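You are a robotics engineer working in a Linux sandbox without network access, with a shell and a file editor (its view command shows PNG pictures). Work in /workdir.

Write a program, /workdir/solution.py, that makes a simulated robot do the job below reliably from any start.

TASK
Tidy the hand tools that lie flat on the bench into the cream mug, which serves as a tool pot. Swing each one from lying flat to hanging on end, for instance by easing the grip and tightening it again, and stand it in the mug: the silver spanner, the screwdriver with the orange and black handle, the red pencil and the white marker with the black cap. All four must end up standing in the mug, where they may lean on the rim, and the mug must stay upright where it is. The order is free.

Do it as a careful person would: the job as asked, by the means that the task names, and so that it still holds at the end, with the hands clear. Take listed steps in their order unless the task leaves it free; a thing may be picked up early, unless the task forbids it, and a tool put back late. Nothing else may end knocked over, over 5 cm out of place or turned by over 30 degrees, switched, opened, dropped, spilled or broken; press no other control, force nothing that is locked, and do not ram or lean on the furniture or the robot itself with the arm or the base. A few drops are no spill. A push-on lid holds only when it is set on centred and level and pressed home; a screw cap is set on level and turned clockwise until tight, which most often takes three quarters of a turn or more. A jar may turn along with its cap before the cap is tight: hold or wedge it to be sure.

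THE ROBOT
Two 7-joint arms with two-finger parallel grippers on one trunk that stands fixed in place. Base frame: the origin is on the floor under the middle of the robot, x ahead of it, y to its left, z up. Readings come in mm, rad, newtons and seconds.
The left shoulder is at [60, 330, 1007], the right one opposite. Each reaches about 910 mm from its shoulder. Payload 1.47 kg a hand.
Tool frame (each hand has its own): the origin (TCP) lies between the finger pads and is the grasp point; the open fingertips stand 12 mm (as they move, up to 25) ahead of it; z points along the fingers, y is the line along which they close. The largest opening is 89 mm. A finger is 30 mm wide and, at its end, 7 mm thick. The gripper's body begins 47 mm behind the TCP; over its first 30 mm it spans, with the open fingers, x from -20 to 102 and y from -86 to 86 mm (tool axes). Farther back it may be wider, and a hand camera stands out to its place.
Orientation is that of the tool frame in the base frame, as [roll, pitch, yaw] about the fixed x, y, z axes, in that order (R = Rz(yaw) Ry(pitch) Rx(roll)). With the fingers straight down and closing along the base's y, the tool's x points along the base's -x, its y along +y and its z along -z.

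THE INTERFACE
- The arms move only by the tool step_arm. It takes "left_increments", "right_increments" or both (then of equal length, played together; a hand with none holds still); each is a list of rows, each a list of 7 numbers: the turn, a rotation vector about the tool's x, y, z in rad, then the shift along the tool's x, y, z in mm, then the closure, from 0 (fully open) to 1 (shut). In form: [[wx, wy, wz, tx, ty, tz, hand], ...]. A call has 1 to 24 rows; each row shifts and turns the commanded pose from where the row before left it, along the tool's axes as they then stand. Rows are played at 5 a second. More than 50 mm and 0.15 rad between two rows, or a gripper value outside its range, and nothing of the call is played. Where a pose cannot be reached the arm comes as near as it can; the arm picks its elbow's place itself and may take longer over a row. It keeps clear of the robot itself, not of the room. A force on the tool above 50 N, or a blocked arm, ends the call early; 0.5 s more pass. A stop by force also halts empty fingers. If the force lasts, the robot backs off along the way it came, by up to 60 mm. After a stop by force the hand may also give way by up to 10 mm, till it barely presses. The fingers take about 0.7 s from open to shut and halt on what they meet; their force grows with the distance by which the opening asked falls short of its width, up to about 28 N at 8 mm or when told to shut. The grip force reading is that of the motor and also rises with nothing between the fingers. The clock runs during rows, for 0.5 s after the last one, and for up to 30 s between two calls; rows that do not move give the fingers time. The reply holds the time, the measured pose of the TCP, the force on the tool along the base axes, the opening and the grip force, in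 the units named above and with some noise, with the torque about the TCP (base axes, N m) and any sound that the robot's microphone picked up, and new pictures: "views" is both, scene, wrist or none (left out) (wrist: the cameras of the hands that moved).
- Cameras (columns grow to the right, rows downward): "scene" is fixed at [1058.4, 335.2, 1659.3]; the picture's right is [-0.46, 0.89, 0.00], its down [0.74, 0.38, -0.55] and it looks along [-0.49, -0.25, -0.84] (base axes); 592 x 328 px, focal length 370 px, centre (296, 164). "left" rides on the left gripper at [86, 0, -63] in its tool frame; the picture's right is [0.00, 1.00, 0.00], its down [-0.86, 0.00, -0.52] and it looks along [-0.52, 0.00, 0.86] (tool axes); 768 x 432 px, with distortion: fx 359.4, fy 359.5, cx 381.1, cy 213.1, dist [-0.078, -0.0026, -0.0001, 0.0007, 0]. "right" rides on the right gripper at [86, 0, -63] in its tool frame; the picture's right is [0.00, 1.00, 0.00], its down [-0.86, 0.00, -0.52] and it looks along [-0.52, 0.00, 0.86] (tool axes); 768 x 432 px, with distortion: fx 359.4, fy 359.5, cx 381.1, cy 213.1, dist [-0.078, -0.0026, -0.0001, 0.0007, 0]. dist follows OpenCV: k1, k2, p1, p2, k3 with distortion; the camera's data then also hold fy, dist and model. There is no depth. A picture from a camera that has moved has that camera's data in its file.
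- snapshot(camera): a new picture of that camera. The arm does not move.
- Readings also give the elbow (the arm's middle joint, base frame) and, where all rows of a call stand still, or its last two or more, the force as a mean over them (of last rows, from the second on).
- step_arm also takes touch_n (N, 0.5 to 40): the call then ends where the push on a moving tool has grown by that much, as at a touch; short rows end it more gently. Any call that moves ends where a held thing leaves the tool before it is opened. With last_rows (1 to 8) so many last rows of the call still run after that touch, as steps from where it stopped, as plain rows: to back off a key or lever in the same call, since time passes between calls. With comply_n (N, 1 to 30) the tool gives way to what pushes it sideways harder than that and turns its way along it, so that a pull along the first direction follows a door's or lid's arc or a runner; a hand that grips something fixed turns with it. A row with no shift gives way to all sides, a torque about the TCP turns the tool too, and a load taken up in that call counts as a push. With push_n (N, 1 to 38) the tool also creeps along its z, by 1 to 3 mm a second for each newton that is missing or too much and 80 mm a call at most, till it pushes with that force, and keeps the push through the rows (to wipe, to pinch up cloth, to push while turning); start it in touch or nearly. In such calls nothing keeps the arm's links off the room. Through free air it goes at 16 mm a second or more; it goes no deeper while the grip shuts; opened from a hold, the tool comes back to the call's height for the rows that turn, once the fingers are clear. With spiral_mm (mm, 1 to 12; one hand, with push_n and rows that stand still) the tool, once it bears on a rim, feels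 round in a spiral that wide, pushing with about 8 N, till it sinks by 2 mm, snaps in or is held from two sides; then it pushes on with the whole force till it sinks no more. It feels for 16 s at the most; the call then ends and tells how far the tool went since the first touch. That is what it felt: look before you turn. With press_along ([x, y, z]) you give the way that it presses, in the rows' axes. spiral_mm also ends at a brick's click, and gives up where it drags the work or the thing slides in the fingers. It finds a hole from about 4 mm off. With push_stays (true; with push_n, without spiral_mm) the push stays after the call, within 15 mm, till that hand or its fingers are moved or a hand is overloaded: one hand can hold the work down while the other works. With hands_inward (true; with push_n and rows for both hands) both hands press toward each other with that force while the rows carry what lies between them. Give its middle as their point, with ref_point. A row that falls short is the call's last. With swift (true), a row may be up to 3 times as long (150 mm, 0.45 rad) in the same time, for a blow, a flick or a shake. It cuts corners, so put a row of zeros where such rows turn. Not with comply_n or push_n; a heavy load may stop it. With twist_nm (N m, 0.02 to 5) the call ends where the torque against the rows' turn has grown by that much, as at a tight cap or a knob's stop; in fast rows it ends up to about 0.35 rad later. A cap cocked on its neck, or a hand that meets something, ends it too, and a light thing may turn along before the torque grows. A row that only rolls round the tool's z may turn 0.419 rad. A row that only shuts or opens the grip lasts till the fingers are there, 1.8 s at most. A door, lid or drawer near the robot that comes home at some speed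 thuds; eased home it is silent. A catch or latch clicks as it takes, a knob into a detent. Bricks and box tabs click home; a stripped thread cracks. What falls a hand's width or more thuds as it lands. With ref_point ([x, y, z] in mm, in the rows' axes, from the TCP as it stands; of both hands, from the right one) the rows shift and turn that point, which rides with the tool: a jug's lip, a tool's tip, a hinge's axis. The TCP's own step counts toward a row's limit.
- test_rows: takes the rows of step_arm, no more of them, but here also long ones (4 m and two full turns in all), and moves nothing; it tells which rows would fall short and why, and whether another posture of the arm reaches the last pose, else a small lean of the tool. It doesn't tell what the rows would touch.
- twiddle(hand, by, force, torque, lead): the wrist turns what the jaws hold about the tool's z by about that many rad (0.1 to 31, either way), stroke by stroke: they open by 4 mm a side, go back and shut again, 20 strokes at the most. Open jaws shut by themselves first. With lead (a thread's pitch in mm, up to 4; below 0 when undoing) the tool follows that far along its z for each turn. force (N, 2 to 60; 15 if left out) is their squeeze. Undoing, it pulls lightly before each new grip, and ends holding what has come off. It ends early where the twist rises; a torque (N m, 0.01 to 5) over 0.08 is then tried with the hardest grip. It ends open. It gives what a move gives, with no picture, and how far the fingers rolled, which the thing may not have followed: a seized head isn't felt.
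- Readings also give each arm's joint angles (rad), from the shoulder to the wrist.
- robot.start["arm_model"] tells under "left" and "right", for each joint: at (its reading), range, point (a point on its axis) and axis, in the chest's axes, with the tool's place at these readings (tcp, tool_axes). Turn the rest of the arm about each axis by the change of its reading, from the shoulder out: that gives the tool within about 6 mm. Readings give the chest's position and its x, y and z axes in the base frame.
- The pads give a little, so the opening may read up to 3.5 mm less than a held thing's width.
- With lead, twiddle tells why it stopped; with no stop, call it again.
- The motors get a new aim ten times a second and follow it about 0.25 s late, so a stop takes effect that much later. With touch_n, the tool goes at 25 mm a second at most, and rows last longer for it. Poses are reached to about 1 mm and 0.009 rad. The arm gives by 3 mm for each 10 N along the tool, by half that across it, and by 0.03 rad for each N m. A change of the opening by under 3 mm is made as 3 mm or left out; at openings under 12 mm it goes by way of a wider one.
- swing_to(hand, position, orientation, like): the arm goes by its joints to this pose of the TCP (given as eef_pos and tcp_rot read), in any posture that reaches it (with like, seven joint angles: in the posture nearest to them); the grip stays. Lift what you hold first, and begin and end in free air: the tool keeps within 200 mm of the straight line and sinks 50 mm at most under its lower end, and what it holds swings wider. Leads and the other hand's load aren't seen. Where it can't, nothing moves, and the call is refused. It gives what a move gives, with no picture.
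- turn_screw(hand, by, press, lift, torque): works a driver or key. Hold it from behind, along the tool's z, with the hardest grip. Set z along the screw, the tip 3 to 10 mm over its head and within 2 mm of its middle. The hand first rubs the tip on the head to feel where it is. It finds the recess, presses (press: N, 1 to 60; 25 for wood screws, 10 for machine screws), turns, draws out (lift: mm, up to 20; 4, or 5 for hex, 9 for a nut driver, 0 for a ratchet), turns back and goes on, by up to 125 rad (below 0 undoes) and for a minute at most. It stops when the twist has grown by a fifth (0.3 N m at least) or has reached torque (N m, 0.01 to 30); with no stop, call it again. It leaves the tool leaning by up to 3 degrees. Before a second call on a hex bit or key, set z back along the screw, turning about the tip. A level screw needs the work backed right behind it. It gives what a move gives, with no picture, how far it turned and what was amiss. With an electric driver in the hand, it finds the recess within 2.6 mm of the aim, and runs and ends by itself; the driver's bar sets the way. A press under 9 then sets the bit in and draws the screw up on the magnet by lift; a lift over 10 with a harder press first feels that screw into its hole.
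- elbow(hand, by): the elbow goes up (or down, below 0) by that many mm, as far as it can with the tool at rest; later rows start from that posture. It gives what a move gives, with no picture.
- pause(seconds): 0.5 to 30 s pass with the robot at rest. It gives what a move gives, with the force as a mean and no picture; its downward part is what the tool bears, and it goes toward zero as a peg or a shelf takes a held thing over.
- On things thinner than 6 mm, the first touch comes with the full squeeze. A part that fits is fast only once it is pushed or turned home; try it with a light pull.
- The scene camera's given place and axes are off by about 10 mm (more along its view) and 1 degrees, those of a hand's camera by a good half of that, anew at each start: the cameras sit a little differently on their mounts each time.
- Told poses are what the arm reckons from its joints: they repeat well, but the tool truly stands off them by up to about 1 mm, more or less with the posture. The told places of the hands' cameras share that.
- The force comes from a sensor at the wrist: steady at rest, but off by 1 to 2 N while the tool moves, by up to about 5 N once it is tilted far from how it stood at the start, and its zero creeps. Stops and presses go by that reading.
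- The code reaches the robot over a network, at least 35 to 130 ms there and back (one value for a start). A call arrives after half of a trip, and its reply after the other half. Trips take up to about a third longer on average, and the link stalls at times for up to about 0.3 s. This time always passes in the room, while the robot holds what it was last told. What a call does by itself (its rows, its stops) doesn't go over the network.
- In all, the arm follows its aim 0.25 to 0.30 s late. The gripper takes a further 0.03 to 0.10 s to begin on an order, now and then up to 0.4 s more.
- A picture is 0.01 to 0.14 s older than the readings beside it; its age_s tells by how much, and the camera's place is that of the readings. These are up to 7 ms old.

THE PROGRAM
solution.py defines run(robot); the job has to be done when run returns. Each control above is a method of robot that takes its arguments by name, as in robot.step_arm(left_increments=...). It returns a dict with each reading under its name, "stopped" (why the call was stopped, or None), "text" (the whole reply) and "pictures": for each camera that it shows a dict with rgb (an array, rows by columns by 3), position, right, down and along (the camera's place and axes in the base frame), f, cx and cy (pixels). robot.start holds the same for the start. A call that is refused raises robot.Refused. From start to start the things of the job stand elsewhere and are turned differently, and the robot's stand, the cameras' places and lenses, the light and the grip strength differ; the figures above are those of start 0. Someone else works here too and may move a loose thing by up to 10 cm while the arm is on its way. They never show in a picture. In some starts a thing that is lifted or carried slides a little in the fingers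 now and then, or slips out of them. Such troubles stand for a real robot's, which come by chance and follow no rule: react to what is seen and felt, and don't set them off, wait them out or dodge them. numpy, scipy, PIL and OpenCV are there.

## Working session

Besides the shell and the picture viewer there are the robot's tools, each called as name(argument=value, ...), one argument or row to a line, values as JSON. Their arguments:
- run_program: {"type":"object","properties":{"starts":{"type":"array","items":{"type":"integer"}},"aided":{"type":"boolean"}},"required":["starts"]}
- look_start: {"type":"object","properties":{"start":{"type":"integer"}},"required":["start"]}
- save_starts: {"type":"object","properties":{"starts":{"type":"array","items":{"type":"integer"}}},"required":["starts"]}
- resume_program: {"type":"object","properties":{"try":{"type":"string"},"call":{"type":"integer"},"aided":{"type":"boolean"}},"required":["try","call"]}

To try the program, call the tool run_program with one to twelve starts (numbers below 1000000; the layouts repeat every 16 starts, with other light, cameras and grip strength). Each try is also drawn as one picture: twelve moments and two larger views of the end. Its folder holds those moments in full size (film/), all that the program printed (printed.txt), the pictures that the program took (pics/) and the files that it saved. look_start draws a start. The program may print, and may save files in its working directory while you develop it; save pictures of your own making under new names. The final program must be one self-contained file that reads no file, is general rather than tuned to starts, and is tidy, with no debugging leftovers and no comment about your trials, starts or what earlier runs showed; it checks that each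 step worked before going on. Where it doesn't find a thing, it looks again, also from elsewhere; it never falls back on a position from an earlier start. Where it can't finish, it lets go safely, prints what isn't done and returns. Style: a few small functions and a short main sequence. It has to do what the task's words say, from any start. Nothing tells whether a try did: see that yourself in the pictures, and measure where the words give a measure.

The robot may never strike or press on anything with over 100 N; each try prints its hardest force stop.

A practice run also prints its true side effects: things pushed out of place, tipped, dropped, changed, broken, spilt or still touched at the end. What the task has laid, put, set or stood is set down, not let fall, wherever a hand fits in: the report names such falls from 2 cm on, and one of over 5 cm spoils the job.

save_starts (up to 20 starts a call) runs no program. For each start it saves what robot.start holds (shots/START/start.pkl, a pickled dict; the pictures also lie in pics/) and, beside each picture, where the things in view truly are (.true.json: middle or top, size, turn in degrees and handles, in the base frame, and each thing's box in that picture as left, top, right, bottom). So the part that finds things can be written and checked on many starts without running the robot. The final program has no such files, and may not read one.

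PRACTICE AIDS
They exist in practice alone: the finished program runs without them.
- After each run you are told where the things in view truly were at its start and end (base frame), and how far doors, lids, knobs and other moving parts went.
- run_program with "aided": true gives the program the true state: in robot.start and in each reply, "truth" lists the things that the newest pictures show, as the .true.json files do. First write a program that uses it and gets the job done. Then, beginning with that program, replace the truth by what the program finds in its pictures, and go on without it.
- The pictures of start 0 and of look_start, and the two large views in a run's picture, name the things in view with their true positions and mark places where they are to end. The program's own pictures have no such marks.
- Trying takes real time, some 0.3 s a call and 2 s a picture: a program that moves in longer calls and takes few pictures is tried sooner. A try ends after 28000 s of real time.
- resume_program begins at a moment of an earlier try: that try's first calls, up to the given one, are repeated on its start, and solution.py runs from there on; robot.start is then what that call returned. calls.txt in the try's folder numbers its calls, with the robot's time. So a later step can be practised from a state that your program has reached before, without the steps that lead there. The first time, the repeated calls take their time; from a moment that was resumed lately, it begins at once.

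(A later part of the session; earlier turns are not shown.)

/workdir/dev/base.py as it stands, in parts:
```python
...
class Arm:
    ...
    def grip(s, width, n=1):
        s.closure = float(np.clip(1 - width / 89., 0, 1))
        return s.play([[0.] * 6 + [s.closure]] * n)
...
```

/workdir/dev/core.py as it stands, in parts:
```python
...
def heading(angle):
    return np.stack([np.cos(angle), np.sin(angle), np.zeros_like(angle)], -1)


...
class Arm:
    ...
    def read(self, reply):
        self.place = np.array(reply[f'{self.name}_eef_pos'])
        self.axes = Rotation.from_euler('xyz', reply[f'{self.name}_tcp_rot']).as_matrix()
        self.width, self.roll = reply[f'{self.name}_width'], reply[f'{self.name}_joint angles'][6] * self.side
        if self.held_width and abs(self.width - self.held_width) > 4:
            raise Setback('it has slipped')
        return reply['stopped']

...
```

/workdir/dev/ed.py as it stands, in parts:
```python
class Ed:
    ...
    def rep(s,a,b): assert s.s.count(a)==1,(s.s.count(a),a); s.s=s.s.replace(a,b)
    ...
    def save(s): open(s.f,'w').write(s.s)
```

```bash
cd /workdir; sed -n 420,1030p solution.py
```

```text
    def pose(x):
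        foot = mug + at_height(x[..., :2], MUG_FLOOR)
        return tool.ends(foot, unit(mug + at_height(x[..., 2:], MUG_HEIGHT) - foot), flipped)

    def score(x, slack):
        start, axis = pose(x)
        points, probes = start[:, None] + axis[:, None] * outline.place[::2], []
        for view in views:
            crossing = points + (view.eye - points) * (rim - points[..., 2:]) / (view.eye[2] - points[..., 2:])
            beyond, sunk = norm((crossing - mug)[..., :2]) - MUG_INSIDE, rim - points[..., 2]
            hidden = (beyond > -3) & ((beyond < 6) | (sunk > 0)) | (sunk > 35)
            probes.append(np.where(hidden, np.nan, outline.painted(view, start, axis, slack)))
        return agreement(probes) * (norm(x.reshape(-1, 2, 2)).max(1) < MUG_INSIDE + 5 - outline.thickness / 2)

    seeds = RANDOM.uniform(-MUG_INSIDE, MUG_INSIDE, (12000, 2, 2))
    best, match = climb(score, seeds[norm(seeds).max(1) < MUG_INSIDE].reshape(-1, 4), np.array([5, 5, 3, 3]), 3.5)
    return pose(best), match


@dataclass
class World:
    """What is known of the bench."""
    mug: np.ndarray = field(default_factory=lambda: np.zeros(3))
    handle: np.ndarray = None
    lying: dict = field(default_factory=dict)       # tool: (start, axis) on the bench, mostly flat
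    standing: dict = field(default_factory=dict)    # tool: (start, axis), as last known in the mug
    flipped: dict = field(default_factory=dict)     # tool: which way up it was last swung
    done: set = field(default_factory=set)          # tools that have been seen standing in the mug
    failed: list = field(default_factory=list)      # (tool, hand, grip) of the grasps that came to nothing
    bumps: list = field(default_factory=list)       # places where a finger came down on something

    def misses(self, tool):
        return tool not in self.lying and tool not in self.done

    def others(self, tool):
        return {other: pose for other, pose in self.lying.items() if other is not tool}

    def room(self, balls, tools):
        """The least distance of each set of balls from these tools."""
        room = np.full(balls.shape[:-2], 99.)
        for ball in (ball for tool, pose in tools.items() for ball in tool.balls(*pose)):
            room = np.minimum(room, (norm(balls[..., :3] - ball[:3]) - balls[..., 3]).min(-1) - ball[3])
        return room

    def room_by_mug(self, balls):
        """The least distance of each set of balls from the mug, its handle and what stands in it."""
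        offset = balls[..., :3] - self.mug
        body = np.maximum(norm(offset[..., :2]) - MUG_OUTSIDE, offset[..., 2] - MUG_HEIGHT)
        handle = np.maximum(norm((offset - self.handle * 60)[..., :2]) - 17, offset[..., 2] - MUG_HEIGHT + 8)
        return np.minimum((np.minimum(body, handle) - balls[..., 3]).min(-1), self.room(balls, self.standing))


# ---------------------------------------------------------------- the arms

def hand_balls(place, axes, opening):
    """Balls that fill a hand: fingers, knuckles, body, wrist and camera."""
    gap = opening / 2
    half = np.array([(10, gap + 4, 19, 5), (0, gap + 4, 19, 5), (-10, gap + 4, 19, 5), (7, gap + 7, 3, 9),
                     (-7, gap + 7, 3, 9), (0, gap + 15, -20, 16), (0, 45, -45, 21), (0, 25, -78, 34), (0, 18, -130, 42),
                     (0, 0, -200, 55), (92, 8, -80, 24), (55, 0, -90, 22), (-40, 10, -100, 22)])
    balls = np.vstack([half, half * (1, -1, 1, 1)])
    return np.column_stack([place + balls[:, :3] @ axes.T, balls[:, 3]])


def shifted(balls, shifts):
    return balls + np.pad(shifts, [(0, 0)] * (shifts.ndim - 1) + [(0, 1)])[..., None, :]


def viewpoint(target, yaw, tilt, distance):
    """The stance in which the hand's camera looks at the target from this distance."""
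    return target - attitude(yaw, tilt) @ (SIGHT * distance + CAMERA), yaw, tilt


class Arm:
    def __init__(self, robot, name):
        self.robot, self.name, self.side = robot, name, 1 if name == 'left' else -1
        self.shoulder = np.add(robot.start['chest position'], robot.start['arm_model'][name]['point'][0])
        self.closure, self.held_width, self.fix = 0., None, None
        self.read(robot.start)

    def read(self, reply):
        self.place = np.array(reply[f'{self.name}_eef_pos'])
        self.axes = Rotation.from_euler('xyz', reply[f'{self.name}_tcp_rot']).as_matrix()
        self.width, self.roll = reply[f'{self.name}_width'], reply[f'{self.name}_joint angles'][6] * self.side
        if self.held_width and abs(self.width - self.held_width) > 4:
            raise Setback('it has slipped')
        return reply['stopped']

    def play(self, rows, **guard):
        """Plays the rows and tells why they were stopped, if they were."""
        return self.read(self.robot.step_arm(**{f'{self.name}_increments': np.array(rows).tolist()}, **guard))

    def is_at(self, place, axes):
        return norm(self.place - place) < 6 and norm(turn_between(self.axes, axes)) < .06

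    def follow(self, poses, step=35., **guard):
        """Moves through the poses and tells why it stopped early, if it did."""
        path = [(self.place, self.axes)]
        for to_place, to_axes in poses:
            place, axes = path[-1]
            turn = turn_between(axes, to_axes)
            path += [(place + (to_place - place) * s, axes @ Rotation.from_rotvec(turn * s).as_matrix())
                     for s in fractions(max(norm(to_place - place) / step, norm(turn) / .13))]
        rows = [[*turn_between(axes, to_axes), *(to_place - place) @ axes, self.closure]
                for (place, axes), (to_place, to_axes) in zip(path, path[1:])]
        for i in range(0, len(rows), 24):
            stopped = self.play(rows[i:i + 24], **guard) if self.is_at(*path[i]) else 'it fell short'
            if stopped:
                return stopped

    def shift(self, by, **options):
        return self.follow([(self.place + by, self.axes)], **options)

    def stance(self):
        """Place, yaw and tilt of the hand."""
        yaw = bearing(np.cross(UP, self.axes[:, 1]))
        return self.place, yaw, np.arctan2(self.axes[:, 2] @ heading(yaw), -self.axes[2, 2])

    def route(self, stances):
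        """Poses through these stances, turning the way round that the wrist's roll allows."""
        place, yaw, tilt = self.stance()
        roll, poses = self.roll + wrap(yaw - bearing(place - self.shoulder) - self.roll), []
        yaw = roll + bearing(place - self.shoulder)
        for to_place, to_yaw, to_tilt in stances:
            outward = bearing(to_place - self.shoulder)
            to_yaw = outward + wrap(to_yaw - outward)
            for s in fractions(max(norm(to_place - place) / 34, np.hypot(to_yaw - yaw, to_tilt - tilt) / .125)):
                point, *angles = place + (to_place - place) * s, yaw + (to_yaw - yaw) * s, tilt + (to_tilt - tilt) * s
                poses.append((point if s == 1 else self.above((point, *angles), point[2])[0], attitude(*angles)))
            place, yaw, tilt = to_place, to_yaw, to_tilt
        return poses

    def go(self, *stances):
        """Goes through the stances and tells whether it got there."""
        poses = self.route(stances)
        self.follow(poses)
        return self.is_at(*poses[-1])

    def swing_to(self, stance, posture):
        """Goes by the joints, so as to arrive in about this posture; where that is refused, in a straight line."""
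        turn = Rotation.from_matrix(attitude(*stance[1:])).as_euler('xyz').tolist()
        try:
            self.read(self.robot.swing_to(hand=self.name, position=stance[0].tolist(), orientation=turn, like=posture))
        except self.robot.Refused:
            self.go(stance)

    def overreach(self, place, yaw, tilt):
        """How far a stance lies beyond the arm's reach."""
        wrist = place - attitude(yaw, tilt)[:, 2] * 247 - self.shoulder
        return norm(wrist[:2]) - 76 - np.sqrt(max(628 ** 2 - wrist[2] ** 2, 0))

    def above(self, stance, z):
        """The stance at height z that is nearest above this one and in reach."""
        place, yaw, tilt = at_height(stance[0], z), *stance[1:]
        return place - heading(bearing(place - self.shoulder)) * max(0, self.overreach(place, yaw, tilt)), yaw, tilt

    def set_opening(self, width):
        self.closure, self.held_width = float(np.clip(1 - width / 89, 0, 1)), None
        self.play([[0.] * 6 + [self.closure]])

    def park(self):
        """Backs off, rises and waits in front of its shoulder with open fingers."""
        _, yaw, tilt = self.stance()
        if self.place[2] < TRAVEL + 10:
            back = self.place - self.axes[:, 2] * 50, yaw, tilt
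            self.go(back, self.above(back, TRAVEL + 60))
        self.swing_to((at_height(self.shoulder + (340, 0, 0), TRAVEL + 90), -.3 * self.side, .5), PARKED)
        self.set_opening(89)

    def look(self):
        picture = self.robot.snapshot(camera=self.name)['pictures'][self.name]
        return View(picture, np.zeros(6) if self.fix is None else self.fix)

    def look_at(self, *aim):
        self.go(viewpoint(*aim))
        return self.look()

    def toward(self, mug):
        """The yaw at which the level hand comes at the mug with its elbow high: from its own side."""
        return bearing(mug - self.shoulder) - .8 * self.side


# ---------------------------------------------------------------- looking around

def survey(arm, offset):
    """Views of the arm's half of the bench from four sides. The first survey also calibrates the camera."""
    middle = np.array([600 + offset[0], 50 + (210 + offset[1]) * arm.side, BENCH])
    views = [arm.look_at(middle + (ahead, -inward * arm.side, 0), yaw * arm.side, tilt, distance)
             for ahead, inward, yaw, tilt, distance in
             ((20, 0, 1.4, .26, 370), (40, 0, 0, .7, 420), (-40, 0, -1.4, .54, 355), (-20, 80, -.35, .35, 355))]
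    arm.park()
    if arm.fix is None:
        arm.fix = calibrate(views)
    return views


def note_lying(world, tool, *finds):
    """Notes where the tool is on the bench, if one of these finds is good enough."""
    pose, match = max(finds, key=lambda found: found[1])
    if match > .29:
        world.lying[tool] = pose
        world.standing.pop(tool, None)


def note_mug(world, views, least):
    """Finds the mug anew. Tells by how much it has moved, or None if it is not seen."""
    mug, match = find_mug(views)
    if match > least:
        moved, world.mug = mug - world.mug, mug
        world.standing = {tool: (start + moved, axis) for tool, (start, axis) in world.standing.items()}
        return norm(moved)


def note_standing(world, views, leeway):
    """Notes which tools stand in the mug, and how.

    The leeway grows each time the bench is searched in vain, and goes to the tools that were let go in the mug.
    One that was lost on the way is looked for here only after such a search, and must match all the better.
    """
    lost = [tool for tool in world.flipped if leeway and world.misses(tool)]
    for tool in (tool for tool in TOOLS if tool in world.standing or tool in lost):
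        pose, match = find_standing(tool, world.flipped[tool], views, world.mug)
        if match > tool.sure + (-leeway if tool in world.standing else .04):
            world.standing[tool] = pose
            world.done.add(tool)
            for view in views:
                view.blank(tool.balls(*pose))
        elif match < .13:
            world.done.discard(tool)


def watch(watcher, arm, mug):
    """A side view of the mug and of the place where the other arm's tool hangs before it."""
    target = mug + (-15, 60 * arm.side, 160)
    watcher.swing_to(viewpoint(target, bearing(mug - watcher.shoulder) + .25 * watcher.side, 1.4, 320), WATCHING)
    return watcher.look()


def inspect(arm, watcher, world, swerve=0., leeway=0.):
    """Looks at the mug and at what stands in it from three sides."""
    views = [watch(watcher, arm, world.mug)]
    watcher.park()
    views += [arm.look_at(world.mug + UP * 125, arm.toward(world.mug) + swerve, tilt, 280) for tilt in (1.2, .6)]
    arm.park()
    if note_mug(world, views, .25) is None:
        raise Setback('the mug is not where it was')
    world.handle = find_handle(views, world.mug)
    note_standing(world, views, leeway)


def search_bench(arms, world):
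    """Surveys the bench, from ever other places, until the mug is found, and notes the tools on it."""
    for offset in VANTAGES:
        left, right = (survey(arm, offset) for arm in arms)
        if note_mug(world, left + right, .18) is not None:
            world.handle = find_handle(left + right, world.mug)
            for tool in TOOLS:
                note_lying(world, tool, find_lying(tool, left), find_lying(tool, right))
            return True
    return False


def search_tool(arms, world, tool):
    """Looks for a missing tool from ever other places. Once swung, it may also be in the mug or on its butt."""
    swung = tool in world.flipped
    for i, offset in enumerate(VANTAGES):
        if swung and world.misses(tool):
            inspect(arms[i % 2], arms[1 - i % 2], world, swerve=(.35, .35, -.35)[i], leeway=.04 * i)
        surveys = []
        for arm in (arm for arm in arms if world.misses(tool)):
            surveys.append(survey(arm, offset))
            note_lying(world, tool, find_lying(tool, surveys[-1]))
        if swung and tool.butt and world.misses(tool):
            note_lying(world, tool, *(find_propped(tool, views, world.mug) for views in surveys))


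# ---------------------------------------------------------------- planning

def cheapest(plans):
    """What follows the cost in the plan that costs least."""
    if not plans:
        raise Setback('there is no room for a hand')
    return min(plans, key=lambda plan: plan[0])[1:]


def hanging(grip, foot, yaw):
    """The stance in which the tool hangs straight down with its foot at this point."""
    return foot + UP * grip.reach - heading(yaw) * grip.depth, yaw, np.pi / 2 + grip.pivot


def beside(arm, world, distance, height, ahead=-10):
    """A point on the arm's own side of the mug."""
    return world.mug + (ahead, distance * arm.side, height)


def plan_grasp(arms, world, tool, begun=None, loyalty=0):
    """The arm, grip and stance with the most room and reach. An (arm, grip) once begun is favoured by `loyalty`."""
    plans = []
    for arm, grip in product(arms, tool.grips + tool.makeshift_grips()):
        foot, up = tool.ends(*world.lying[tool], grip.flipped)
        yaw, axes = bearing(up), attitude(bearing(up), grip.pivot)
        depth = FINGERTIP - tool.outline.thickness / 2
        place = at_height(foot + up * grip.reach - axes[:, 2] * depth, BENCH + FINGERTIP)
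        hand = shifted(hand_balls(place, axes, tool.width_at(grip) + 14), np.arange(0, 200, 25)[:, None] * UP)
        room = world.room_by_mug(hand).min()
        cost = (grip.cost + 25 * world.failed.count((tool, arm.name, grip)) - loyalty * ((arm, grip) == begun)
                + .6 * max(0, 15 - room) ** 2 + 4 * max(0, 2 - world.room(hand[0], world.others(tool)))
< truncated lines 309-314 >
...place, yaw, grip.pivot)))
    return cheapest(plans)


def plan_side_grasp(arms, world, tool, grip):
    """The arm and stance with the most room for taking a tool that stands on its butt."""
    (foot, up), plans = world.lying[tool], []
    for arm, swerve in product(arms, np.linspace(-1.2, 1.2, 13)):
        yaw = arm.toward(foot) + swerve
        tilt = np.arctan2(up[2], up @ heading(yaw)) + grip.pivot
        axes = attitude(yaw, tilt)
        place = foot + up * grip.reach - axes[:, 2] * grip.depth
        hand = shifted(hand_balls(place, axes, tool.width_at(grip) + 24), np.arange(0, -90, -20)[:, None] * axes[:, 2])
        room = world.room_by_mug(hand).min()
        cost = (.3 * max(0, 20 - room) ** 2 + 4 * max(0, 2 - world.room(hand[0], world.others(tool)))
                + 200 * abs(up @ axes[:, 1]) + 20 * abs(swerve) + 80 * ((foot - world.mug)[1] * arm.side < 0))
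        if room > 0 and arm.overreach(place, yaw, tilt) < 0:
            plans.append((cost, arm, (place, yaw, tilt)))
    return cheapest(plans)


def plan_carry(arm, world, tool, grip):
    """Stances that bring the level tool over free bench beside the mug: low, unless it might droop onto something."""
    place, yaw, _ = arm.stance()
    last_yaw, plans = arm.toward(world.mug) - .4 * arm.side, []
    for ahead, distance, aside, height in product((0, 25, -40), (320, 280, 360), (0, 100), (70, 140, 260)):
        spot = beside(arm, world, distance, 0, ahead) + heading(last_yaw) * (grip.reach - tool.outline.length / 2)
        way = (place, yaw), (place + (0, aside * arm.side, 0), yaw), (spot, yaw), (spot, last_yaw)
        stances = [arm.above((*over, grip.pivot), BENCH + height) for over in way]
        stances.append(arm.above(stances[-1], BENCH + 70))
        poses = arm.route(stances)[1:]
        hands = np.array([hand_balls(*pose, arm.width) for pose in poses])
        drooping = np.array([tool.balls(*tool.held(grip, *pose)) for pose in poses])
        drooping[..., 2] = np.maximum(drooping[..., 2] - 70, BENCH + 5)
        cost = (.3 * height + .05 * aside + .1 * np.hypot(ahead, distance - 320)
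                + .2 * max(0, 20 - world.room_by_mug(np.hstack([hands, drooping])).min()) ** 2
                + np.maximum(0, 15 - world.room(drooping, world.lying)).sum())
        plans.append((cost, stances))
    return cheapest(plans)[0]


def plan_swing(arm, world, grip, level):
    """Stances that swing the tool from the level stance to hanging on end, with its foot close above the bench."""
    place, yaw, tilt = level
    halfway = at_height(place, BENCH + 60 + .7 * (grip.reach + grip.depth)), yaw + .2 * arm.side, tilt + np.pi / 4
    return [halfway, hanging(grip, at_height(place, BENCH + 40), arm.toward(world.mug))]


def plan_return(arm, world, grip, level):
    """Stances that swing the tool back to the level stance."""
    return plan_swing(arm, world, grip, level)[::-1] + [level]


def plan_slot(arm, world, tool, grip, blocked):
    """Where to stand the foot, and the hand's yaw: the way down with the most room for tool and hand."""
    feet = at_height(np.array(list(product(range(-30, 31, 2), repeat=2))), 0)
    feet = feet[norm(feet) < MUG_INSIDE - tool.outline.thickness / 2]
    floor, plans = world.mug + UP * MUG_FLOOR, []
    for swerve in (0, -.3, .3):
        yaw = arm.toward(world.mug) + swerve
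        place, _, tilt = hanging(grip, floor, yaw)
        axes = attitude(yaw, tilt)
        rod = tool.balls(*tool.ends(floor, UP, grip.flipped))
        flat = np.maximum(rod[:, 3:] - tool.outline.thickness / 2 - 1, 0)
        rod = np.vstack([rod + np.hstack([flat * way * axes[:, 1], -flat]) for way in (-1, 1)])
        hand = hand_balls(place, axes, arm.width + 8)
        down = np.arange(0, 106, 15)[:, None] * UP
        path = np.vstack([down, down[-1] - np.arange(15, 76, 20)[:, None] * heading(yaw)])
        wall = (MUG_INSIDE - norm((shifted(rod, feet)[..., :3] - floor)[..., :2]) - rod[:, 3]).min(1)
        by_rod = np.min([world.room(shifted(rod, feet + step), world.standing) for step in path], 0)
        by_hand = np.min([world.room_by_mug(shifted(hand, feet + step)) for step in path[::2]], 0)
        cost = ((1, .6, .4) @ np.maximum(0, 6 - np.array([wall, by_rod, by_hand])) ** 2
                + 1.5 * norm(feet[:, :2] - tool.slot) + 15 * abs(swerve)
                + sum(12 * np.maximum(0, 9 - norm(feet - foot)) for foot in blocked))
        plans.append((cost.min(), feet[cost.argmin()], yaw))
    return cheapest(plans)


# ---------------------------------------------------------------- the steps

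def reach_for(arms, world, tool):
    """Brings a hand over the tool, following it if it has been moved. Gives the last plan."""
    arm, grip, (place, yaw, tilt) = plan_grasp(arms, world, tool)
    for loyalty in (10, 40, 80, 120, 160):
        arm.set_opening(tool.width_at(grip) + 14)
        if not (arm.go(arm.above(arm.stance(), max(TRAVEL, arm.place[2])), arm.above((place, yaw, tilt), TRAVEL))
                and arm.go(arm.above((place, yaw, tilt), BENCH + 105))):
            world.failed.append((tool, arm.name, grip))
            raise Setback('the hand does not get over it')
        pose, match = find_lying(tool, [arm.look()])
        if match < .35:
            pose, match = find_lying(tool, [arm.look_at(at_height(place, BENCH) - heading(yaw) * 40, yaw, tilt, 370)])
        if match < .35:
            raise Setback('it is not where it was seen')
        world.lying[tool] = pose
        plan = plan_grasp(arms, world, tool, (arm, grip), loyalty)
        if plan[0] is not arm:
            arm.park()
        elif arm.place[2] < BENCH + 120 and norm(plan[2][0] - place) < 20 and abs(wrap(plan[2][1] - yaw)) < .15:
            return plan
        arm, grip, (place, yaw, tilt) = plan
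    raise Setback('it does not stay in one place')


def skim(arm, world, tool, grip):
    """Moves the tool in from the front edge, low over the bench, so that a slip does not send it to the floor.

    The fingertips stay just high enough to pass over the tool, should it drop.
    """
    (place, yaw, tilt), thickness = arm.stance(), tool.outline.thickness
    rod = tool.balls(*tool.held(grip, place, arm.axes))
    distance = world.mug[0] - max(rod[:, 0].mean() + 30, rod[:, 0].max() - 30)
    way = np.arange(0, distance, 10)[:, None] * (1, 0, 0) + UP * (4 + (thickness + min(arm.width, thickness)) / 2)
    moved = shifted(np.vstack([rod, hand_balls(place, arm.axes, arm.width)]), way)
    free = way[np.cumprod(np.minimum(world.room_by_mug(moved), world.room(moved, world.lying)) > 20) > 0]
    if len(free) > 2:
        arm.go(*(arm.above((point, yaw, tilt), point[2]) for point in place + free[[0, -1]]))


def touch_down(arm, world, tool, grip, stance):
    """Sets the fingertips down astride the tool. For a makeshift grip they need not get down to the bench."""
    place, yaw, tilt = stance
    if not arm.go((place + UP * 45, yaw, tilt)):
        raise Setback('the hand does not get down to it')
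    if not arm.follow([(place + UP * 10, attitude(yaw, tilt))], 5, touch_n=3):
        arm.follow([(place - UP * 6, attitude(yaw, tilt))], 2, touch_n=3)
    short = arm.place[2] - place[2]
    if short > 3 + 15 * abs(tilt):
        world.bumps.append(place)
        if not grip.makeshift or short > .7 * min(tool.width_at(grip), tool.outline.thickness):
            raise Setback('a finger came down on something')
        arm.shift(UP * 2)


def pick(arms, world, tool):
    """Pinches the tool between the fingertips. Gives the arm and its grip."""
    arm, grip, stance = reach_for(arms, world, tool)
    world.failed.append((tool, arm.name, grip))
    touch_down(arm, world, tool, grip, stance)
    arm.set_opening(0)
    width, grip = tool.width_at(grip), replace(grip, depth=FINGERTIP - tool.outline.thickness / 2)
    del world.lying[tool]
    if abs(arm.width - width) < 3.5:
        skim(arm, world, tool, grip)
    if abs(arm.width - width) >= 3.5:
        arm.set_opening(max(width, arm.width) + 14)
        raise Setback('the fingers do not hold it')
    arm.held_width, world.failed, world.bumps = arm.width, [], []
    return arm, grip


def swing(arm, world, grip, level):
    """Swings the tool on end by pitching the wrist, with the elbow high."""
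    arm.read(arm.robot.elbow(hand=arm.name, by=200))
    if not arm.go(*plan_swing(arm, world, grip, level)):
        raise Setback('the wrist does not swing it on end')


def straighten(arm, watcher, world, tool, grip, before):
    """Corrects the hand until the tool is seen to hang straight down. Gives the grip as it truly is."""
    for distance in (165, 135, 180, 150):
        arm.go(hanging(grip, beside(arm, world, distance, MUG_HEIGHT + 20), arm.toward(world.mug)))
        seen, match = find_held(tool, grip, arm, before, watcher.look())
        if match > .22:
            if grip.agrees(seen, 10, 14):
                return grip
            if not MUG_HEIGHT < seen.reach < tool.outline.length + 3:
                raise Setback('it has slid too far in the fingers')
            grip = seen
    raise Setback('it is not seen to hang straight')


def lower(arm, tool, grip, foot, yaw):
    """Lowers the hanging tool by touch, leaning it over at the last. Tells whether it got to the bottom."""
    place, _, tilt = hanging(grip, foot, yaw)
    lean = Rotation.from_rotvec(np.cross(UP, (*tool.lean, 0)) / (MUG_HEIGHT - MUG_FLOOR)).as_matrix()
    leant, leant_axes = foot + lean @ (place - foot), lean @ attitude(yaw, tilt)
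    if not arm.follow([(place + UP * 35, attitude(yaw, tilt)), (leant + UP * 12, leant_axes)], 5, touch_n=3):
        arm.follow([(leant - UP * 30, leant_axes)], 2, touch_n=2)
    return (grip.pose(arm.place, arm.axes)[0] - foot)[2] < 14


def let_go(arm, world, tool, grip, yaw):
    """Eases the fingers off the standing tool and draws them away sideways."""
    world.standing[tool] = tool.held(grip, arm.place, arm.axes)
    arm.set_opening(arm.width + 12)
    arm.shift(-heading(yaw) * 40 + UP * 4, step=8)
    arm.shift(-heading(yaw) * 70 + UP * 120)
    arm.set_opening(89)


def stand(arm, watcher, world, tool, grip):
    """Stands the hanging tool in the mug, measuring both anew while the foot hangs over a free place."""
    before = watch(watcher, arm, world.mug)
    if note_mug(world, [before], .25) is None:
        raise Setback('the mug is not in sight')
    grip, blocked = straighten(arm, watcher, world, tool, grip, before), []
    for i in range(8):
        slot, yaw = plan_slot(arm, world, tool, grip, blocked)
        over = world.mug + slot + UP * (MUG_HEIGHT + 17)
        far = norm((grip.pose(arm.place, arm.axes)[0] - over)[:2]) > 70
        if not arm.go(*[hanging(grip, over - heading(yaw) * 80, yaw)] * int(far), hanging(grip, over, yaw)):
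            raise Setback('the hand does not get over the mug')
        view = watcher.look()
        seen, match = find_held(tool, grip, arm, before, view)
        if match > .22 and not grip.agrees(seen, 5, 7 + 2 * i):
            grip, blocked = seen, []
        elif (note_mug(world, [view], .25) or 0) < 5:
            if lower(arm, tool, grip, over - UP * (MUG_HEIGHT + 17 - MUG_FLOOR), yaw):
                return let_go(arm, world, tool, grip, yaw)
            arm.go(hanging(grip, over, yaw))
            blocked.append(slot)
    raise Setback('it does not go down in the mug')


def lay_down(arm, world, stances):
    """Goes through these stances and sets the tool down. It opens only there, even if the fingers seem empty."""
    arm.held_width, (place, yaw, tilt) = None, stances[-1]
    hands = np.array([hand_balls(*pose, arm.width) for pose in arm.route([arm.above(stances[0], arm.place[2])])])
    tight = norm((arm.place - world.mug)[:2]) < 110 or world.room_by_mug(hands).min() < 10
    z = TRAVEL + 30 if tight else arm.place[2]
    for stance in (arm.above(arm.stance(), z), arm.above(stances[0], z), *stances):
        any(arm.go(stance) for _ in range(3))
    if arm.width > 2:
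        arm.follow([(at_height(place, BENCH + FINGERTIP - 4), attitude(yaw, tilt))], 4, touch_n=8)
    arm.set_opening(55)


def lay_flat(arms, world, tool):
    """Takes a tool that stands on its butt from the side, and lays it on free bench to be swung anew."""
    grip = Grip(60, pivot=-.45, depth=10)
    arm, (place, yaw, tilt) = plan_side_grasp(arms, world, tool, grip)
    before = place - attitude(yaw, tilt)[:, 2] * 70, yaw, tilt
    arm.set_opening(tool.width_at(grip) + 24)
    if not arm.go(arm.above(before, TRAVEL + 70), before):
        raise Setback('the hand does not get to it')
    arm.follow([(place, attitude(yaw, tilt))], 5, touch_n=3)
    arm.set_opening(0)
    del world.lying[tool]
    arm.follow([(point + UP * 25, attitude(yaw, tilt)) for point in (place, at_height(before[0], place[2]))], 15)
    lay_down(arm, world, plan_return(arm, world, grip, plan_carry(arm, world, tool, grip)[-1]))
    raise Setback('it had landed on its butt')


def transfer(arms, world, tool):
    """One attempt at taking a tool from the bench to the mug."""
    arm, grip = pick(arms, world, tool)
    watcher, way_to_spot = arms[1 - arms.index(arm)], plan_carry(arm, world, tool, grip)
    spot = way_to_spot[-1]
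    try:
        if not arm.go(*way_to_spot):
            raise Setback('the hand does not get to a free spot')
        way_to_spot = [spot]
        if grip.makeshift:
            raise Setback('it is first moved to where the hand has room')
        way_to_spot = plan_return(arm, world, replace(grip, reach=tool.outline.length), spot)      # it may slide
        world.flipped[tool] = grip.flipped
        swing(arm, world, grip, spot)
        stand(arm, watcher, world, tool, grip)
    finally:
        if arm.held_width:
            lay_down(arm, world, way_to_spot)
    inspect(arm, watcher, world)


def tidy(arms, world, tool):
    """Tries until the tool stands in the mug, or is not to be found."""
    for _ in range(9):
        try:
            search_tool(arms, world, tool)
            if tool not in world.lying:
                return
            _, axis = world.lying[tool]
            (lay_flat if axis[2] else transfer)(arms, world, tool)
        except (Setback, arms[0].robot.Refused) as trouble:
            print(f'{tool.name}: {trouble}')
            world.lying.pop(tool, None)
            for arm in sorted(arms, key=lambda arm: arm.place[2]):
                arm.park()


def run(robot):
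    arms, world = [Arm(robot, 'left'), Arm(robot, 'right')], World()
    for arm in arms:
        _, yaw, tilt = arm.stance()
        arm.go((at_height(arm.shoulder + (320, 0, 0), TRAVEL + 110), yaw + 1.2 * arm.side, tilt))
    if search_bench(arms, world):
        for tool in TOOLS * 2:
            tidy(arms, world, tool)
    undone = [tool.name for tool in TOOLS if tool not in world.done]
    print(f'Not seen standing in the mug: {", ".join(undone)}.' if undone else 'All four tools stand in the mug.')
```

```bash
cd /workdir; ls runs | tail -20; d=$(ls -d runs/*start7215); echo $d; ls $d $d/film $d/pics | head -150; cat $d/printed.txt
```

```text
030_start4809
031_start4809
032_start4809
033_start4809
034_start7201
034_start7202
034_start7203
034_start7204
034_start7205
034_start7206
034_start7207
034_start7208
034_start7209
034_start7210
034_start7211
034_start7212
035_start7213
035_start7214
035_start7215
035_start7216
runs/035_start7215
runs/035_start7215:
calls.txt
film
film.png
pics
printed.txt
solution.py

runs/035_start7215/film:
00_0s.png
01_18s.png
02_39s.png
03_66s.png
04_87s.png
05_111s.png
06_125s.png
07_156s.png
08_186s.png
09_224s.png
10_266s.png
11_306s.png

runs/035_start7215/pics:
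000_left.json
000_left.png
000_right.json
000_right.png
000_scene.json
000_scene.png
007_left.json
007_left.png
009_left.json
009_left.png
012_left.json
012_left.png
014_left.json
014_left.png
022_right.json
022_right.png
024_right.json
024_right.png
027_right.json
027_right.png
029_right.json
029_right.png
038_right.json
038_right.png
051_left.json
051_left.png
053_left.json
053_left.png
055_left.json
055_left.png
065_left.json
065_left.png
070_right.json
070_right.png
072_right.json
072_right.png
080_right.json
080_right.png
091_left.json
091_left.png
093_left.json
093_left.png
095_left.json
095_left.png
105_left.json
105_left.png
109_right.json
109_right.png
111_right.json
111_right.png
119_left.json
119_left.png
129_right.json
129_right.png
131_right.json
131_right.png
134_right.json
134_right.png
136_right.json
136_right.png
145_right.json
145_right.png
150_left.json
150_left.png
152_left.json
152_left.png
159_left.json
159_left.png
169_right.json
169_right.png
171_right.json
171_right.png
173_right.json
173_right.png
182_right.json
182_right.png
187_left.json
187_left.png
189_left.json
189_left.png
All four tools stand in the mug.
```

```bash
cd /workdir; cat dev/wrap.py; cat dev/pics.py; cat dev/ed.py; sed -n 722,736p solution.py
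```

```text
# ================================================================ dev logging
import pickle as _pk, time as _time, builtins as _bi, traceback as _tb
_LOG, _PICS, _CALLS, _T, _ST = [], [], [], {}, dict(n=0, clock=0)
def _log(*a): _LOG.append('%3d %6.1f ' % (_ST['n'], _ST['clock']) + ' '.join(map(str, a)))
def print(*a): _log('PRINT', *a); _bi.print(*a)
np.set_printoptions(suppress=True, linewidth=200, precision=1)
_TN = {'spanner': 'spanner', 'pencil': 'pencil', 'screwdriver': 'cross screwdriver', 'marker': 'whiteboard marker'}
class _Robot:
    def __init__(s, r): s.r = r; s.start = r.start; s.Refused = r.Refused
    def __getattr__(s, k):
        f = getattr(s.r, k)
        def g(**kw):
            try: r = f(**kw)
            except s.Refused as e: _log('REFUSED', k, kw.get('hand'), str(e)[:200]); raise
            _ST['n'] += 1; _ST['clock'] = r.get('clock', _ST['clock'])
            for t in r.get('truth', []): _T[t['name']] = t
            if k == 'snapshot':
                p = dict(r['pictures'][kw['camera']]); p['rgb'] = cv2.imencode('.png', p['rgb'])[1]
                r['pictures'][kw['camera']]['id'] = p['id'] = len(_PICS); _PICS.append(dict(pic=p, hand=kw['camera'], truth=r.get('truth'), n=_ST['n']))
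            else:
                h = kw.get('hand') or ('left' if 'left_increments' in kw else 'right')
                _log('     ', k[:5], h[0], np.round(r[h + '_eef_pos']).astype(int), 'w', r[h + '_width'], 'q', np.round(r[h + '_joint angles'], 1), 'elb', int(r[h + '_elbow'][2]), 'F', np.round(r[h + '_wrist_force']), ('STOP ' + str(r['stopped'])[:60]) if r['stopped'] else '', r.get('sound') or '')
            return r
        return g
def _err(tool, pose):
    t = _T.get(_TN[tool.name])
    mid = pose[0] + pose[1] * (tool.outline.length / 2 + (12 if tool.name == 'marker' else 0))
    return 'mid %s ax %s err %s' % (mid.round(), np.round(pose[1] * 100), (mid - t['centre']) if t else '')
def _hook(name, show):
    f = globals()[name]
    def g(*a, **k):
        t = _time.time(); r = f(*a, **k)
        try: _log(name, show(r, *a), '(%.1fs)' % (_time.time() - t))
        except Exception as e: _log(name, 'logerr', repr(e))
        return r
    globals()[name] = g
_ids = lambda vs: [v.picture['id'] for v in vs]
def _rec(kind, **k): _CALLS.append(dict(kind=kind, n=_ST['n'], truth=dict(_T), **k)); return ''
def _tmug():
    if 'mug' in _T: return np.array(_T['mug']['centre']) - 17.5 * heading(np.radians(_T['mug']['yaw']))
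_hook('calibrate', lambda r, vs: '%s %s' % (r[:3], np.degrees(r[3:])) + _rec('fix', fix=r, ids=_ids(vs)))
_hook('find_lying', lambda r, t, vs: '%s %s %.2f %s' % (t.name, _ids(vs), r[1], _err(t, r[0])) + _rec('lying', tool=t.name, ids=_ids(vs), r=r))
_hook('find_propped', lambda r, t, vs, m: '%s %s %.2f %s' % (t.name, _ids(vs), r[1], _err(t, r[0])) + _rec('propped', tool=t.name, ids=_ids(vs), r=r))
_hook('plan_side_grasp', lambda r, *a: '%s %s yaw %d tilt %d' % (r[0].name, r[1][0], np.degrees(r[1][1]), np.degrees(r[1][2])))
_hook('find_mug', lambda r, vs: '%s %.2f %s err %s' % (_ids(vs), r[1], r[0], (r[0] - _tmug())[:2] if 'mug' in _T else '') + _rec('mug', ids=_ids(vs), r=r))
_hook('find_handle', lambda r, vs, m: '%d true %s' % (np.degrees(bearing(r)), _T.get('mug', {}).get('yaw')))
def _held(r, t, g, arm, b, v):
    s = r[0]; pose = t.held(s, arm.place, arm.axes)
    return '%s %s %.2f reach %.0f pivot %.0f depth %.0f %s' % (t.name, _ids([b, v]), r[1], s.reach, np.degrees(s.pivot), s.depth, _err(t, pose)) + _rec('held', tool=t.name, ids=_ids([b, v]), r=(pose, r[1]), grip=(g.reach, g.flipped, g.pivot, g.depth), place=arm.place, axes=arm.axes)
_hook('find_held', _held)
_hook('find_standing', lambda r, t, f, vs, m: '%s %s %.2f %s' % (t.name, _ids(vs), r[1], _err(t, r[0])) + _rec('standing', tool=t.name, ids=_ids(vs), r=r, flipped=f, mug=m))
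_hook('plan_grasp', lambda r, *a: '%s %s %s yaw %d' % (r[0].name, (r[1].reach, r[1].flipped, r[1].pivot, r[1].makeshift), r[2][0], np.degrees(r[2][1])))
_hook('plan_carry', lambda r, *a: '%s h %d' % (r[-1][0].round(), r[0][0][2]))
_hook('plan_slot', lambda r, arm, w, *a: '%s swerve %.1f' % (r[0], r[1] - arm.toward(w.mug)))
_hook('lower', lambda r, arm, t, g, foot, yaw: '%s foot %s' % (r, g.pose(arm.place, arm.axes)[0] - foot))
_go = Arm.go
def _go2(s, *st):
    ok = _go(s, *st)
    if not ok: _log('SHORT', s.name, st[-1][0].round(), np.degrees(st[-1][1:]).round(), 'by', (s.place - st[-1][0]).round(), np.degrees(Rotation.from_matrix(s.axes.T @ attitude(*st[-1][1:])).magnitude()).round())
    return ok
Arm.go = _go2
_run = run
def run(robot):
    try: _run(_Robot(robot))
    except Exception: _log(_tb.format_exc()); raise
    finally:
        open('log.txt', 'w').write('\n'.join(_LOG) + '\n'); _pk.dump(dict(pics=_PICS, calls=_CALLS), open('rec.pkl', 'wb'))
from rec import *
ims=[]
for a in sys.argv[1:]:
    run,ids=a.split(':'); R=Rec('runs/'+run)
    for i in ids.split(','): ims.append(label(R.view(int(i)).picture['rgb'][...,::-1].copy(),'%s #%s'%(run,i)))
sheet(ims,2 if len(ims)<5 else 3)
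class Ed:
    def __init__(s,f='dev/core.py'): s.f=f; s.s=open(f).read()
    def rep(s,a,b): assert s.s.count(a)==1,(s.s.count(a),a); s.s=s.s.replace(a,b)
    def between(s,a,b,new):
        assert s.s.count(a)==1,(s.s.count(a),a); i=s.s.index(a); j=s.s.index(b,i) if b else len(s.s); s.s=s.s[:i]+new+s.s[j:]
    def save(s): open(s.f,'w').write(s.s)
        depth = FINGERTIP - tool.outline.thickness / 2
        place = at_height(foot + up * grip.reach - axes[:, 2] * depth, BENCH + FINGERTIP)
        hand = shifted(hand_balls(place, axes, tool.width_at(grip) + 14), np.arange(0, 200, 25)[:, None] * UP)
        room = world.room_by_mug(hand).min()
        cost = (grip.cost + 25 * world.failed.count((tool, arm.name, grip)) - loyalty * ((arm, grip) == begun)
                + .6 * max(0, 15 - room) ** 2 + 4 * max(0, 2 - world.room(hand[0], world.others(tool)))
                + 2 * sum(max(0, 50 - norm(place - bump)) for bump in world.bumps)
                + 6 * max(0, arm.overreach(place + UP * 60, yaw, grip.pivot) + 5)
                + 80 * ((place - world.mug)[1] * arm.side < 0)
                + 3 * abs(wrap(yaw - bearing(place - arm.shoulder)) + .8 * arm.side))
        if room > 0:
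            plans.append((cost, arm, grip, (place, yaw, grip.pivot)))
    return cheapest(plans)
```

```bash
cd /workdir; sed -n 115,165p runs/035_start7215/calls.txt | cut -c1-200; python3 - <<'E'
import cv2,numpy as np
ims=[cv2.imread('runs/035_start7215/pics/%s.png'%n) for n in ('119_left','129_right','131_right','134_right')]
cv2.imwrite('tmp/a.png',np.vstack([np.hstack(ims[:2]),np.hstack(ims[2:])]))
E
```

```text
115 226.7 s step_arm
116 228.2 s step_arm
117 229.8 s step_arm
118 230.7 s swing_to
119 230.8 s snapshot
120 234.9 s swing_to
121 235.7 s step_arm
122 236.8 s step_arm
123 236.8 s snapshot
124 238.6 s step_arm
125 238.7 s snapshot
126 240.9 s swing_to
127 241.8 s step_arm
128 245.3 s step_arm
129 248.1 s step_arm
130 249.9 s step_arm
131 249.9 s snapshot
132 251.3 s step_arm
133 253.6 s step_arm
134 255.8 s step_arm
135 257.0 s step_arm
136 261.5 s step_arm
137 262.6 s elbow
138 266.2 s step_arm
139 270.2 s swing_to
140 270.3 s snapshot
141 272.1 s step_arm
142 272.1 s snapshot
143 278.2 s step_arm
144 278.3 s snapshot
145 283.7 s step_arm
146 286.6 s step_arm
147 288.4 s step_arm
148 290.2 s step_arm
149 291.7 s step_arm
150 293.1 s step_arm
151 294.0 s swing_to
152 294.1 s snapshot
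153 298.2 s swing_to
154 299.2 s step_arm
155 301.0 s step_arm
156 301.1 s snapshot
157 302.8 s step_arm
158 302.9 s snapshot
159 305.2 s swing_to
160 306.0 s step_arm
```

View /workdir/tmp/a.png

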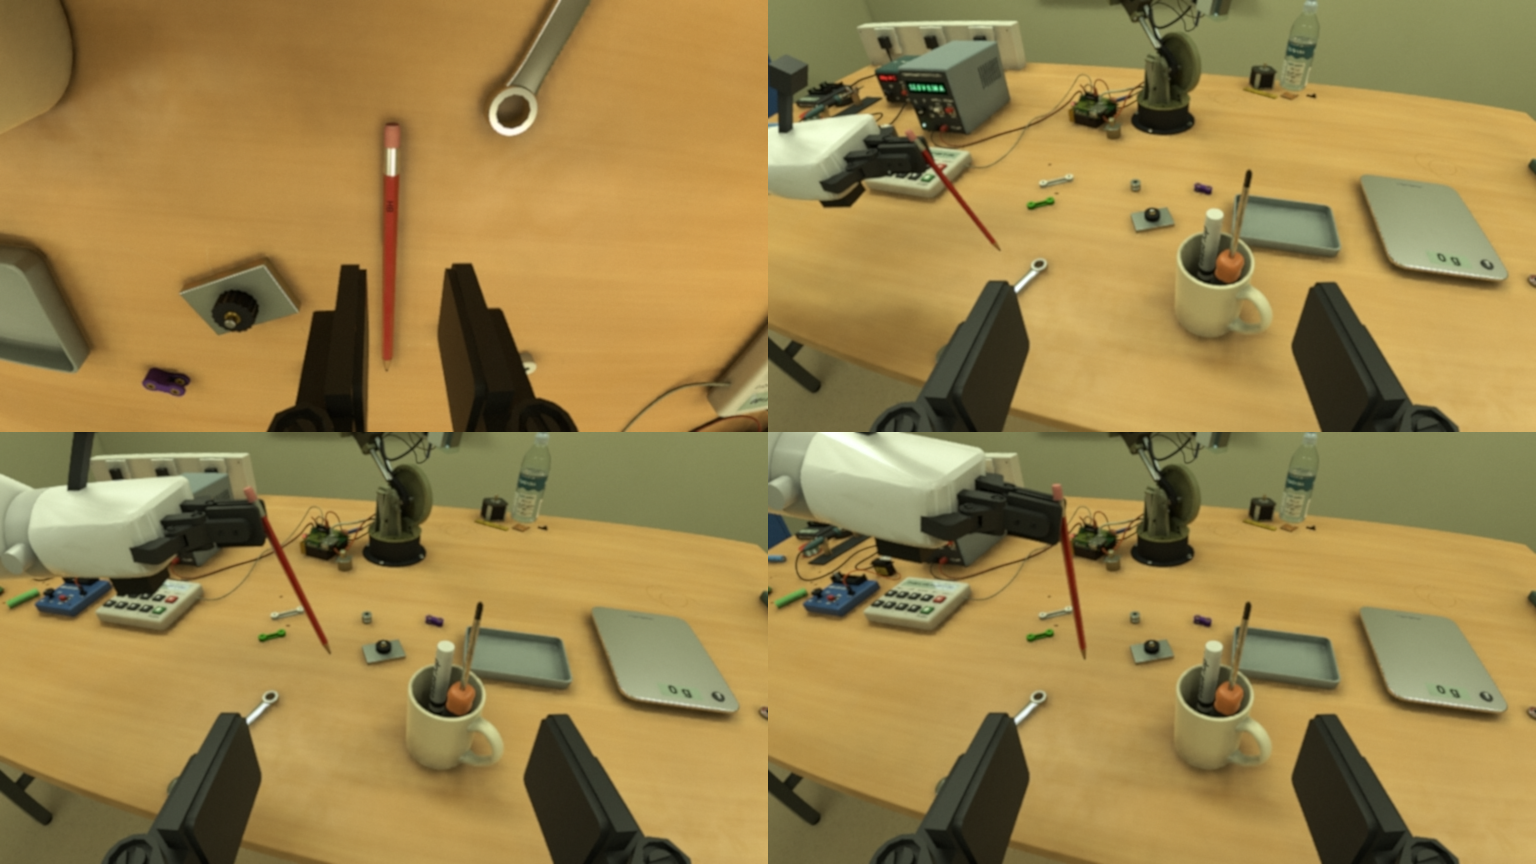

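```bash
cd /workdir; python3 - <<'E'
import sys; sys.path.insert(0,'dev')
from ed import Ed
e=Ed()
e.rep('''def plan_carry(arm, world, tool, grip):
''','''def drawn_back(world, grip, place, yaw):
    """The hand's place, moved along the level tool until its foot is short of the small parts behind the mug."""
    outward = -np.cos(yaw)
    excess = place[0] + grip.reach * outward - world.mug[0] - 50
    return place + heading(yaw) * (np.clip(excess / outward, 0, 130) if outward > .5 else 0)


def plan_carry(arm, world, tool, grip):
''')
e.rep('''        way = (place, yaw), (place + (0, aside * arm.side, 0), yaw), (spot, yaw), (spot, last_yaw)
''','''        first, second = (drawn_back(world, grip, point, yaw) for point in (place + (0, aside * arm.side, 0), spot))
        way = (place, yaw), (first, yaw), (second, yaw), (spot, last_yaw)
''')
e.save()
E
grep -h plan_carry runs/026_*/log.txt runs/027_*/log.txt | awk '{for(i=1;i<=NF;i++) if($i=="h") print $(i+1)}' | sort -n | uniq -c
ls -d runs/026_* runs/027_* | tr '\n' ' '
for d in runs/026_* runs/027_*; do echo -n "$d mug $(grep -m1 find_mug $d/log.txt | sed 's/.*\] 0\.[0-9]* //; s/ err.*//') : "; grep -B12 plan_carry $d/log.txt | grep -E 'plan_grasp|plan_carry' | sed 's/.*plan_grasp//; s/.*plan_carry.* h/ h/; s/(0\.[0-9]s)//; s/([0-9]\.[0-9]s)//; s/, False)/)/; s/ 775\. *\]/]/' | grep -A1 -E 'yaw -?1[2-8][0-9]' | tr '\n' ' '; echo; done | cut -c1-330
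```

```text
    101 820
     19 890
runs/026_start100 runs/026_start101 runs/026_start102 runs/026_start103 runs/026_start104 runs/026_start93 runs/026_start94 runs/026_start95 runs/026_start96 runs/026_start97 runs/026_start98 runs/026_start99 runs/027_start105 runs/027_start106 runs/027_start107 runs/027_start108 runs/027_start109 runs/027_start110 runs/027_start111 runs/027_start112 runs/027_start113 runs/027_start114 runs/027_start115 runs/027_start116 runs/026_start100 mug [696.1  24.4 750. ] : 
runs/026_start101 mug [698.2  25.4 750. ] :  right (129, False, -0.2) [ 588.  -105.5 ] yaw 160   right (129, False, -0.2) [ 586.6 -103.3 ] yaw 158   h 820   left (147, False, 0.0) [642.5 180.8] yaw -121   left (147, False, 0.0) [644.7 183.4] yaw -121   h 820  
runs/026_start102 mug [608.6 147.9 750. ] :  right (129, False, -0.2) [ 496.3 -117.8 ] yaw -136   right (129, False, -0.2) [ 498.5 -115.4 ] yaw -137   h 820   right (129, False, -0.2) [ 529.  -119.8 ] yaw -138   right (129, False, -0.2) [ 532.3 -122.1 ] yaw -136   h 820  
runs/026_start103 mug [693.9 -89.5 750. ] :  right (123, True, 0.0) [ 663.7 -277.8 ] yaw -179   right (123, True, 0.0) [ 665.6 -275.3 ] yaw -179   h 820   right (123, True, 0.0) [ 657.1 -325.8 ] yaw -177   right (123, True, 0.0) [ 660.1 -321.6 ] yaw -178   h 890   right (123, True, 0.0) [ 665.4 -207.  ] yaw 167   right (123, Tru
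runs/026_start104 mug [672.1  19.3 750. ] : 
runs/026_start93 mug [607.  137.1 750. ] : 
runs/026_start94 mug [659.5  69.2 750. ] : 
runs/026_start95 mug [656.  -37.2 750. ] :  left (147, False, 0.0) [715.9 141.3] yaw -174   left (147, False, 0.0) [716.3 140.9] yaw -174   h 820  
runs/026_start96 mug [682.3  77.4 750. ] : 
runs/026_start97 mug [679.5  73.8 750. ] :  left (147, True, 0.0) [688.5 360.4] yaw -136   left (147, True, 0.0) [687.4 360.5] yaw -135   h 820   left (112, True, 0.0) [633.2 223.7] yaw 164   left (112, True, 0.0) [636.1 221.5] yaw 165   h 820  
runs/026_start98 mug [699.9  48.8 750. ] :  right (145, False, -0.2) [ 566.5 -191.  ] yaw 161   right (145, False, -0.2) [ 561.5 -195.9 ] yaw 165   h 820  
runs/026_start99 mug [501.3  37.3 750. ] :  left (126, False, 0.0) [379.1 204.9] yaw -138   left (126, False, 0.0) [381.8 208.6] yaw -138   h 820  
runs/027_start105 mug [707.6  89.4 750. ] :  left (147, True, 0.0) [728.4 310.2] yaw -132   left (147, True, 0.0) [726.7 312.2] yaw -131   h 820  
runs/027_start106 mug [645.1 180.3 750. ] : 
runs/027_start107 mug [645.6  56.1 750. ] :  left (147, False, 0.0) [563.6 191.2] yaw 165   left (147, False, 0.0) [565.2 191.2] yaw 165   h 890  
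runs/027_start108 mug [599.3  47.  750. ] :  right (129, False, -0.2) [ 617.  -167.5 ] yaw 120   right (129, False, -0.2) [ 616.1 -169.2 ] yaw 121   h 820  
runs/027_start109 mug [606.4 140.6 750. ] : 
runs/027_start110 mug [657.4  70.8 750. ] : 
runs/027_start111 mug [655.7 -37.6 750. ] :  left (147, False, 0.0) [716.  138.4] yaw -174   left (147, False, 0.0) [715. 141.] yaw -175   h 890  
runs/027_start112 mug [682.9  79.5 750. ] : 
runs/027_start113 mug [678.6  73.8 750. ] :  left (147, True, 0.0) [690.6 361.1] yaw -136   left (147, True, 0.0) [687.4 364. ] yaw -135   h 820  
runs/027_start114 mug [699.6  47.5 750. ] :  right (129, False, -0.2) [ 562.8 -140.7 ] yaw 165   right (129, False, -0.2) [ 561.4 -139.6 ] yaw 164   h 820  
runs/027_start115 mug [500.6  35.7 750. ] :  left (126, False, 0.0) [377.5 204.6] yaw -138   left (126, False, 0.0) [380.1 207.6] yaw -138   h 820  
runs/027_start116 mug [697.3  23.7 750. ] : 
```

```bash
cd /workdir; sed -i 's/np.clip(excess \/ outward, 0, 130)/np.clip(excess \/ outward, 0, 160)/' dev/core.py; cat dev/core.py dev/wrap.py > solution.py; python3 -c "import ast;ast.parse(open('solution.py').read())"
```

```text
(no output)
```

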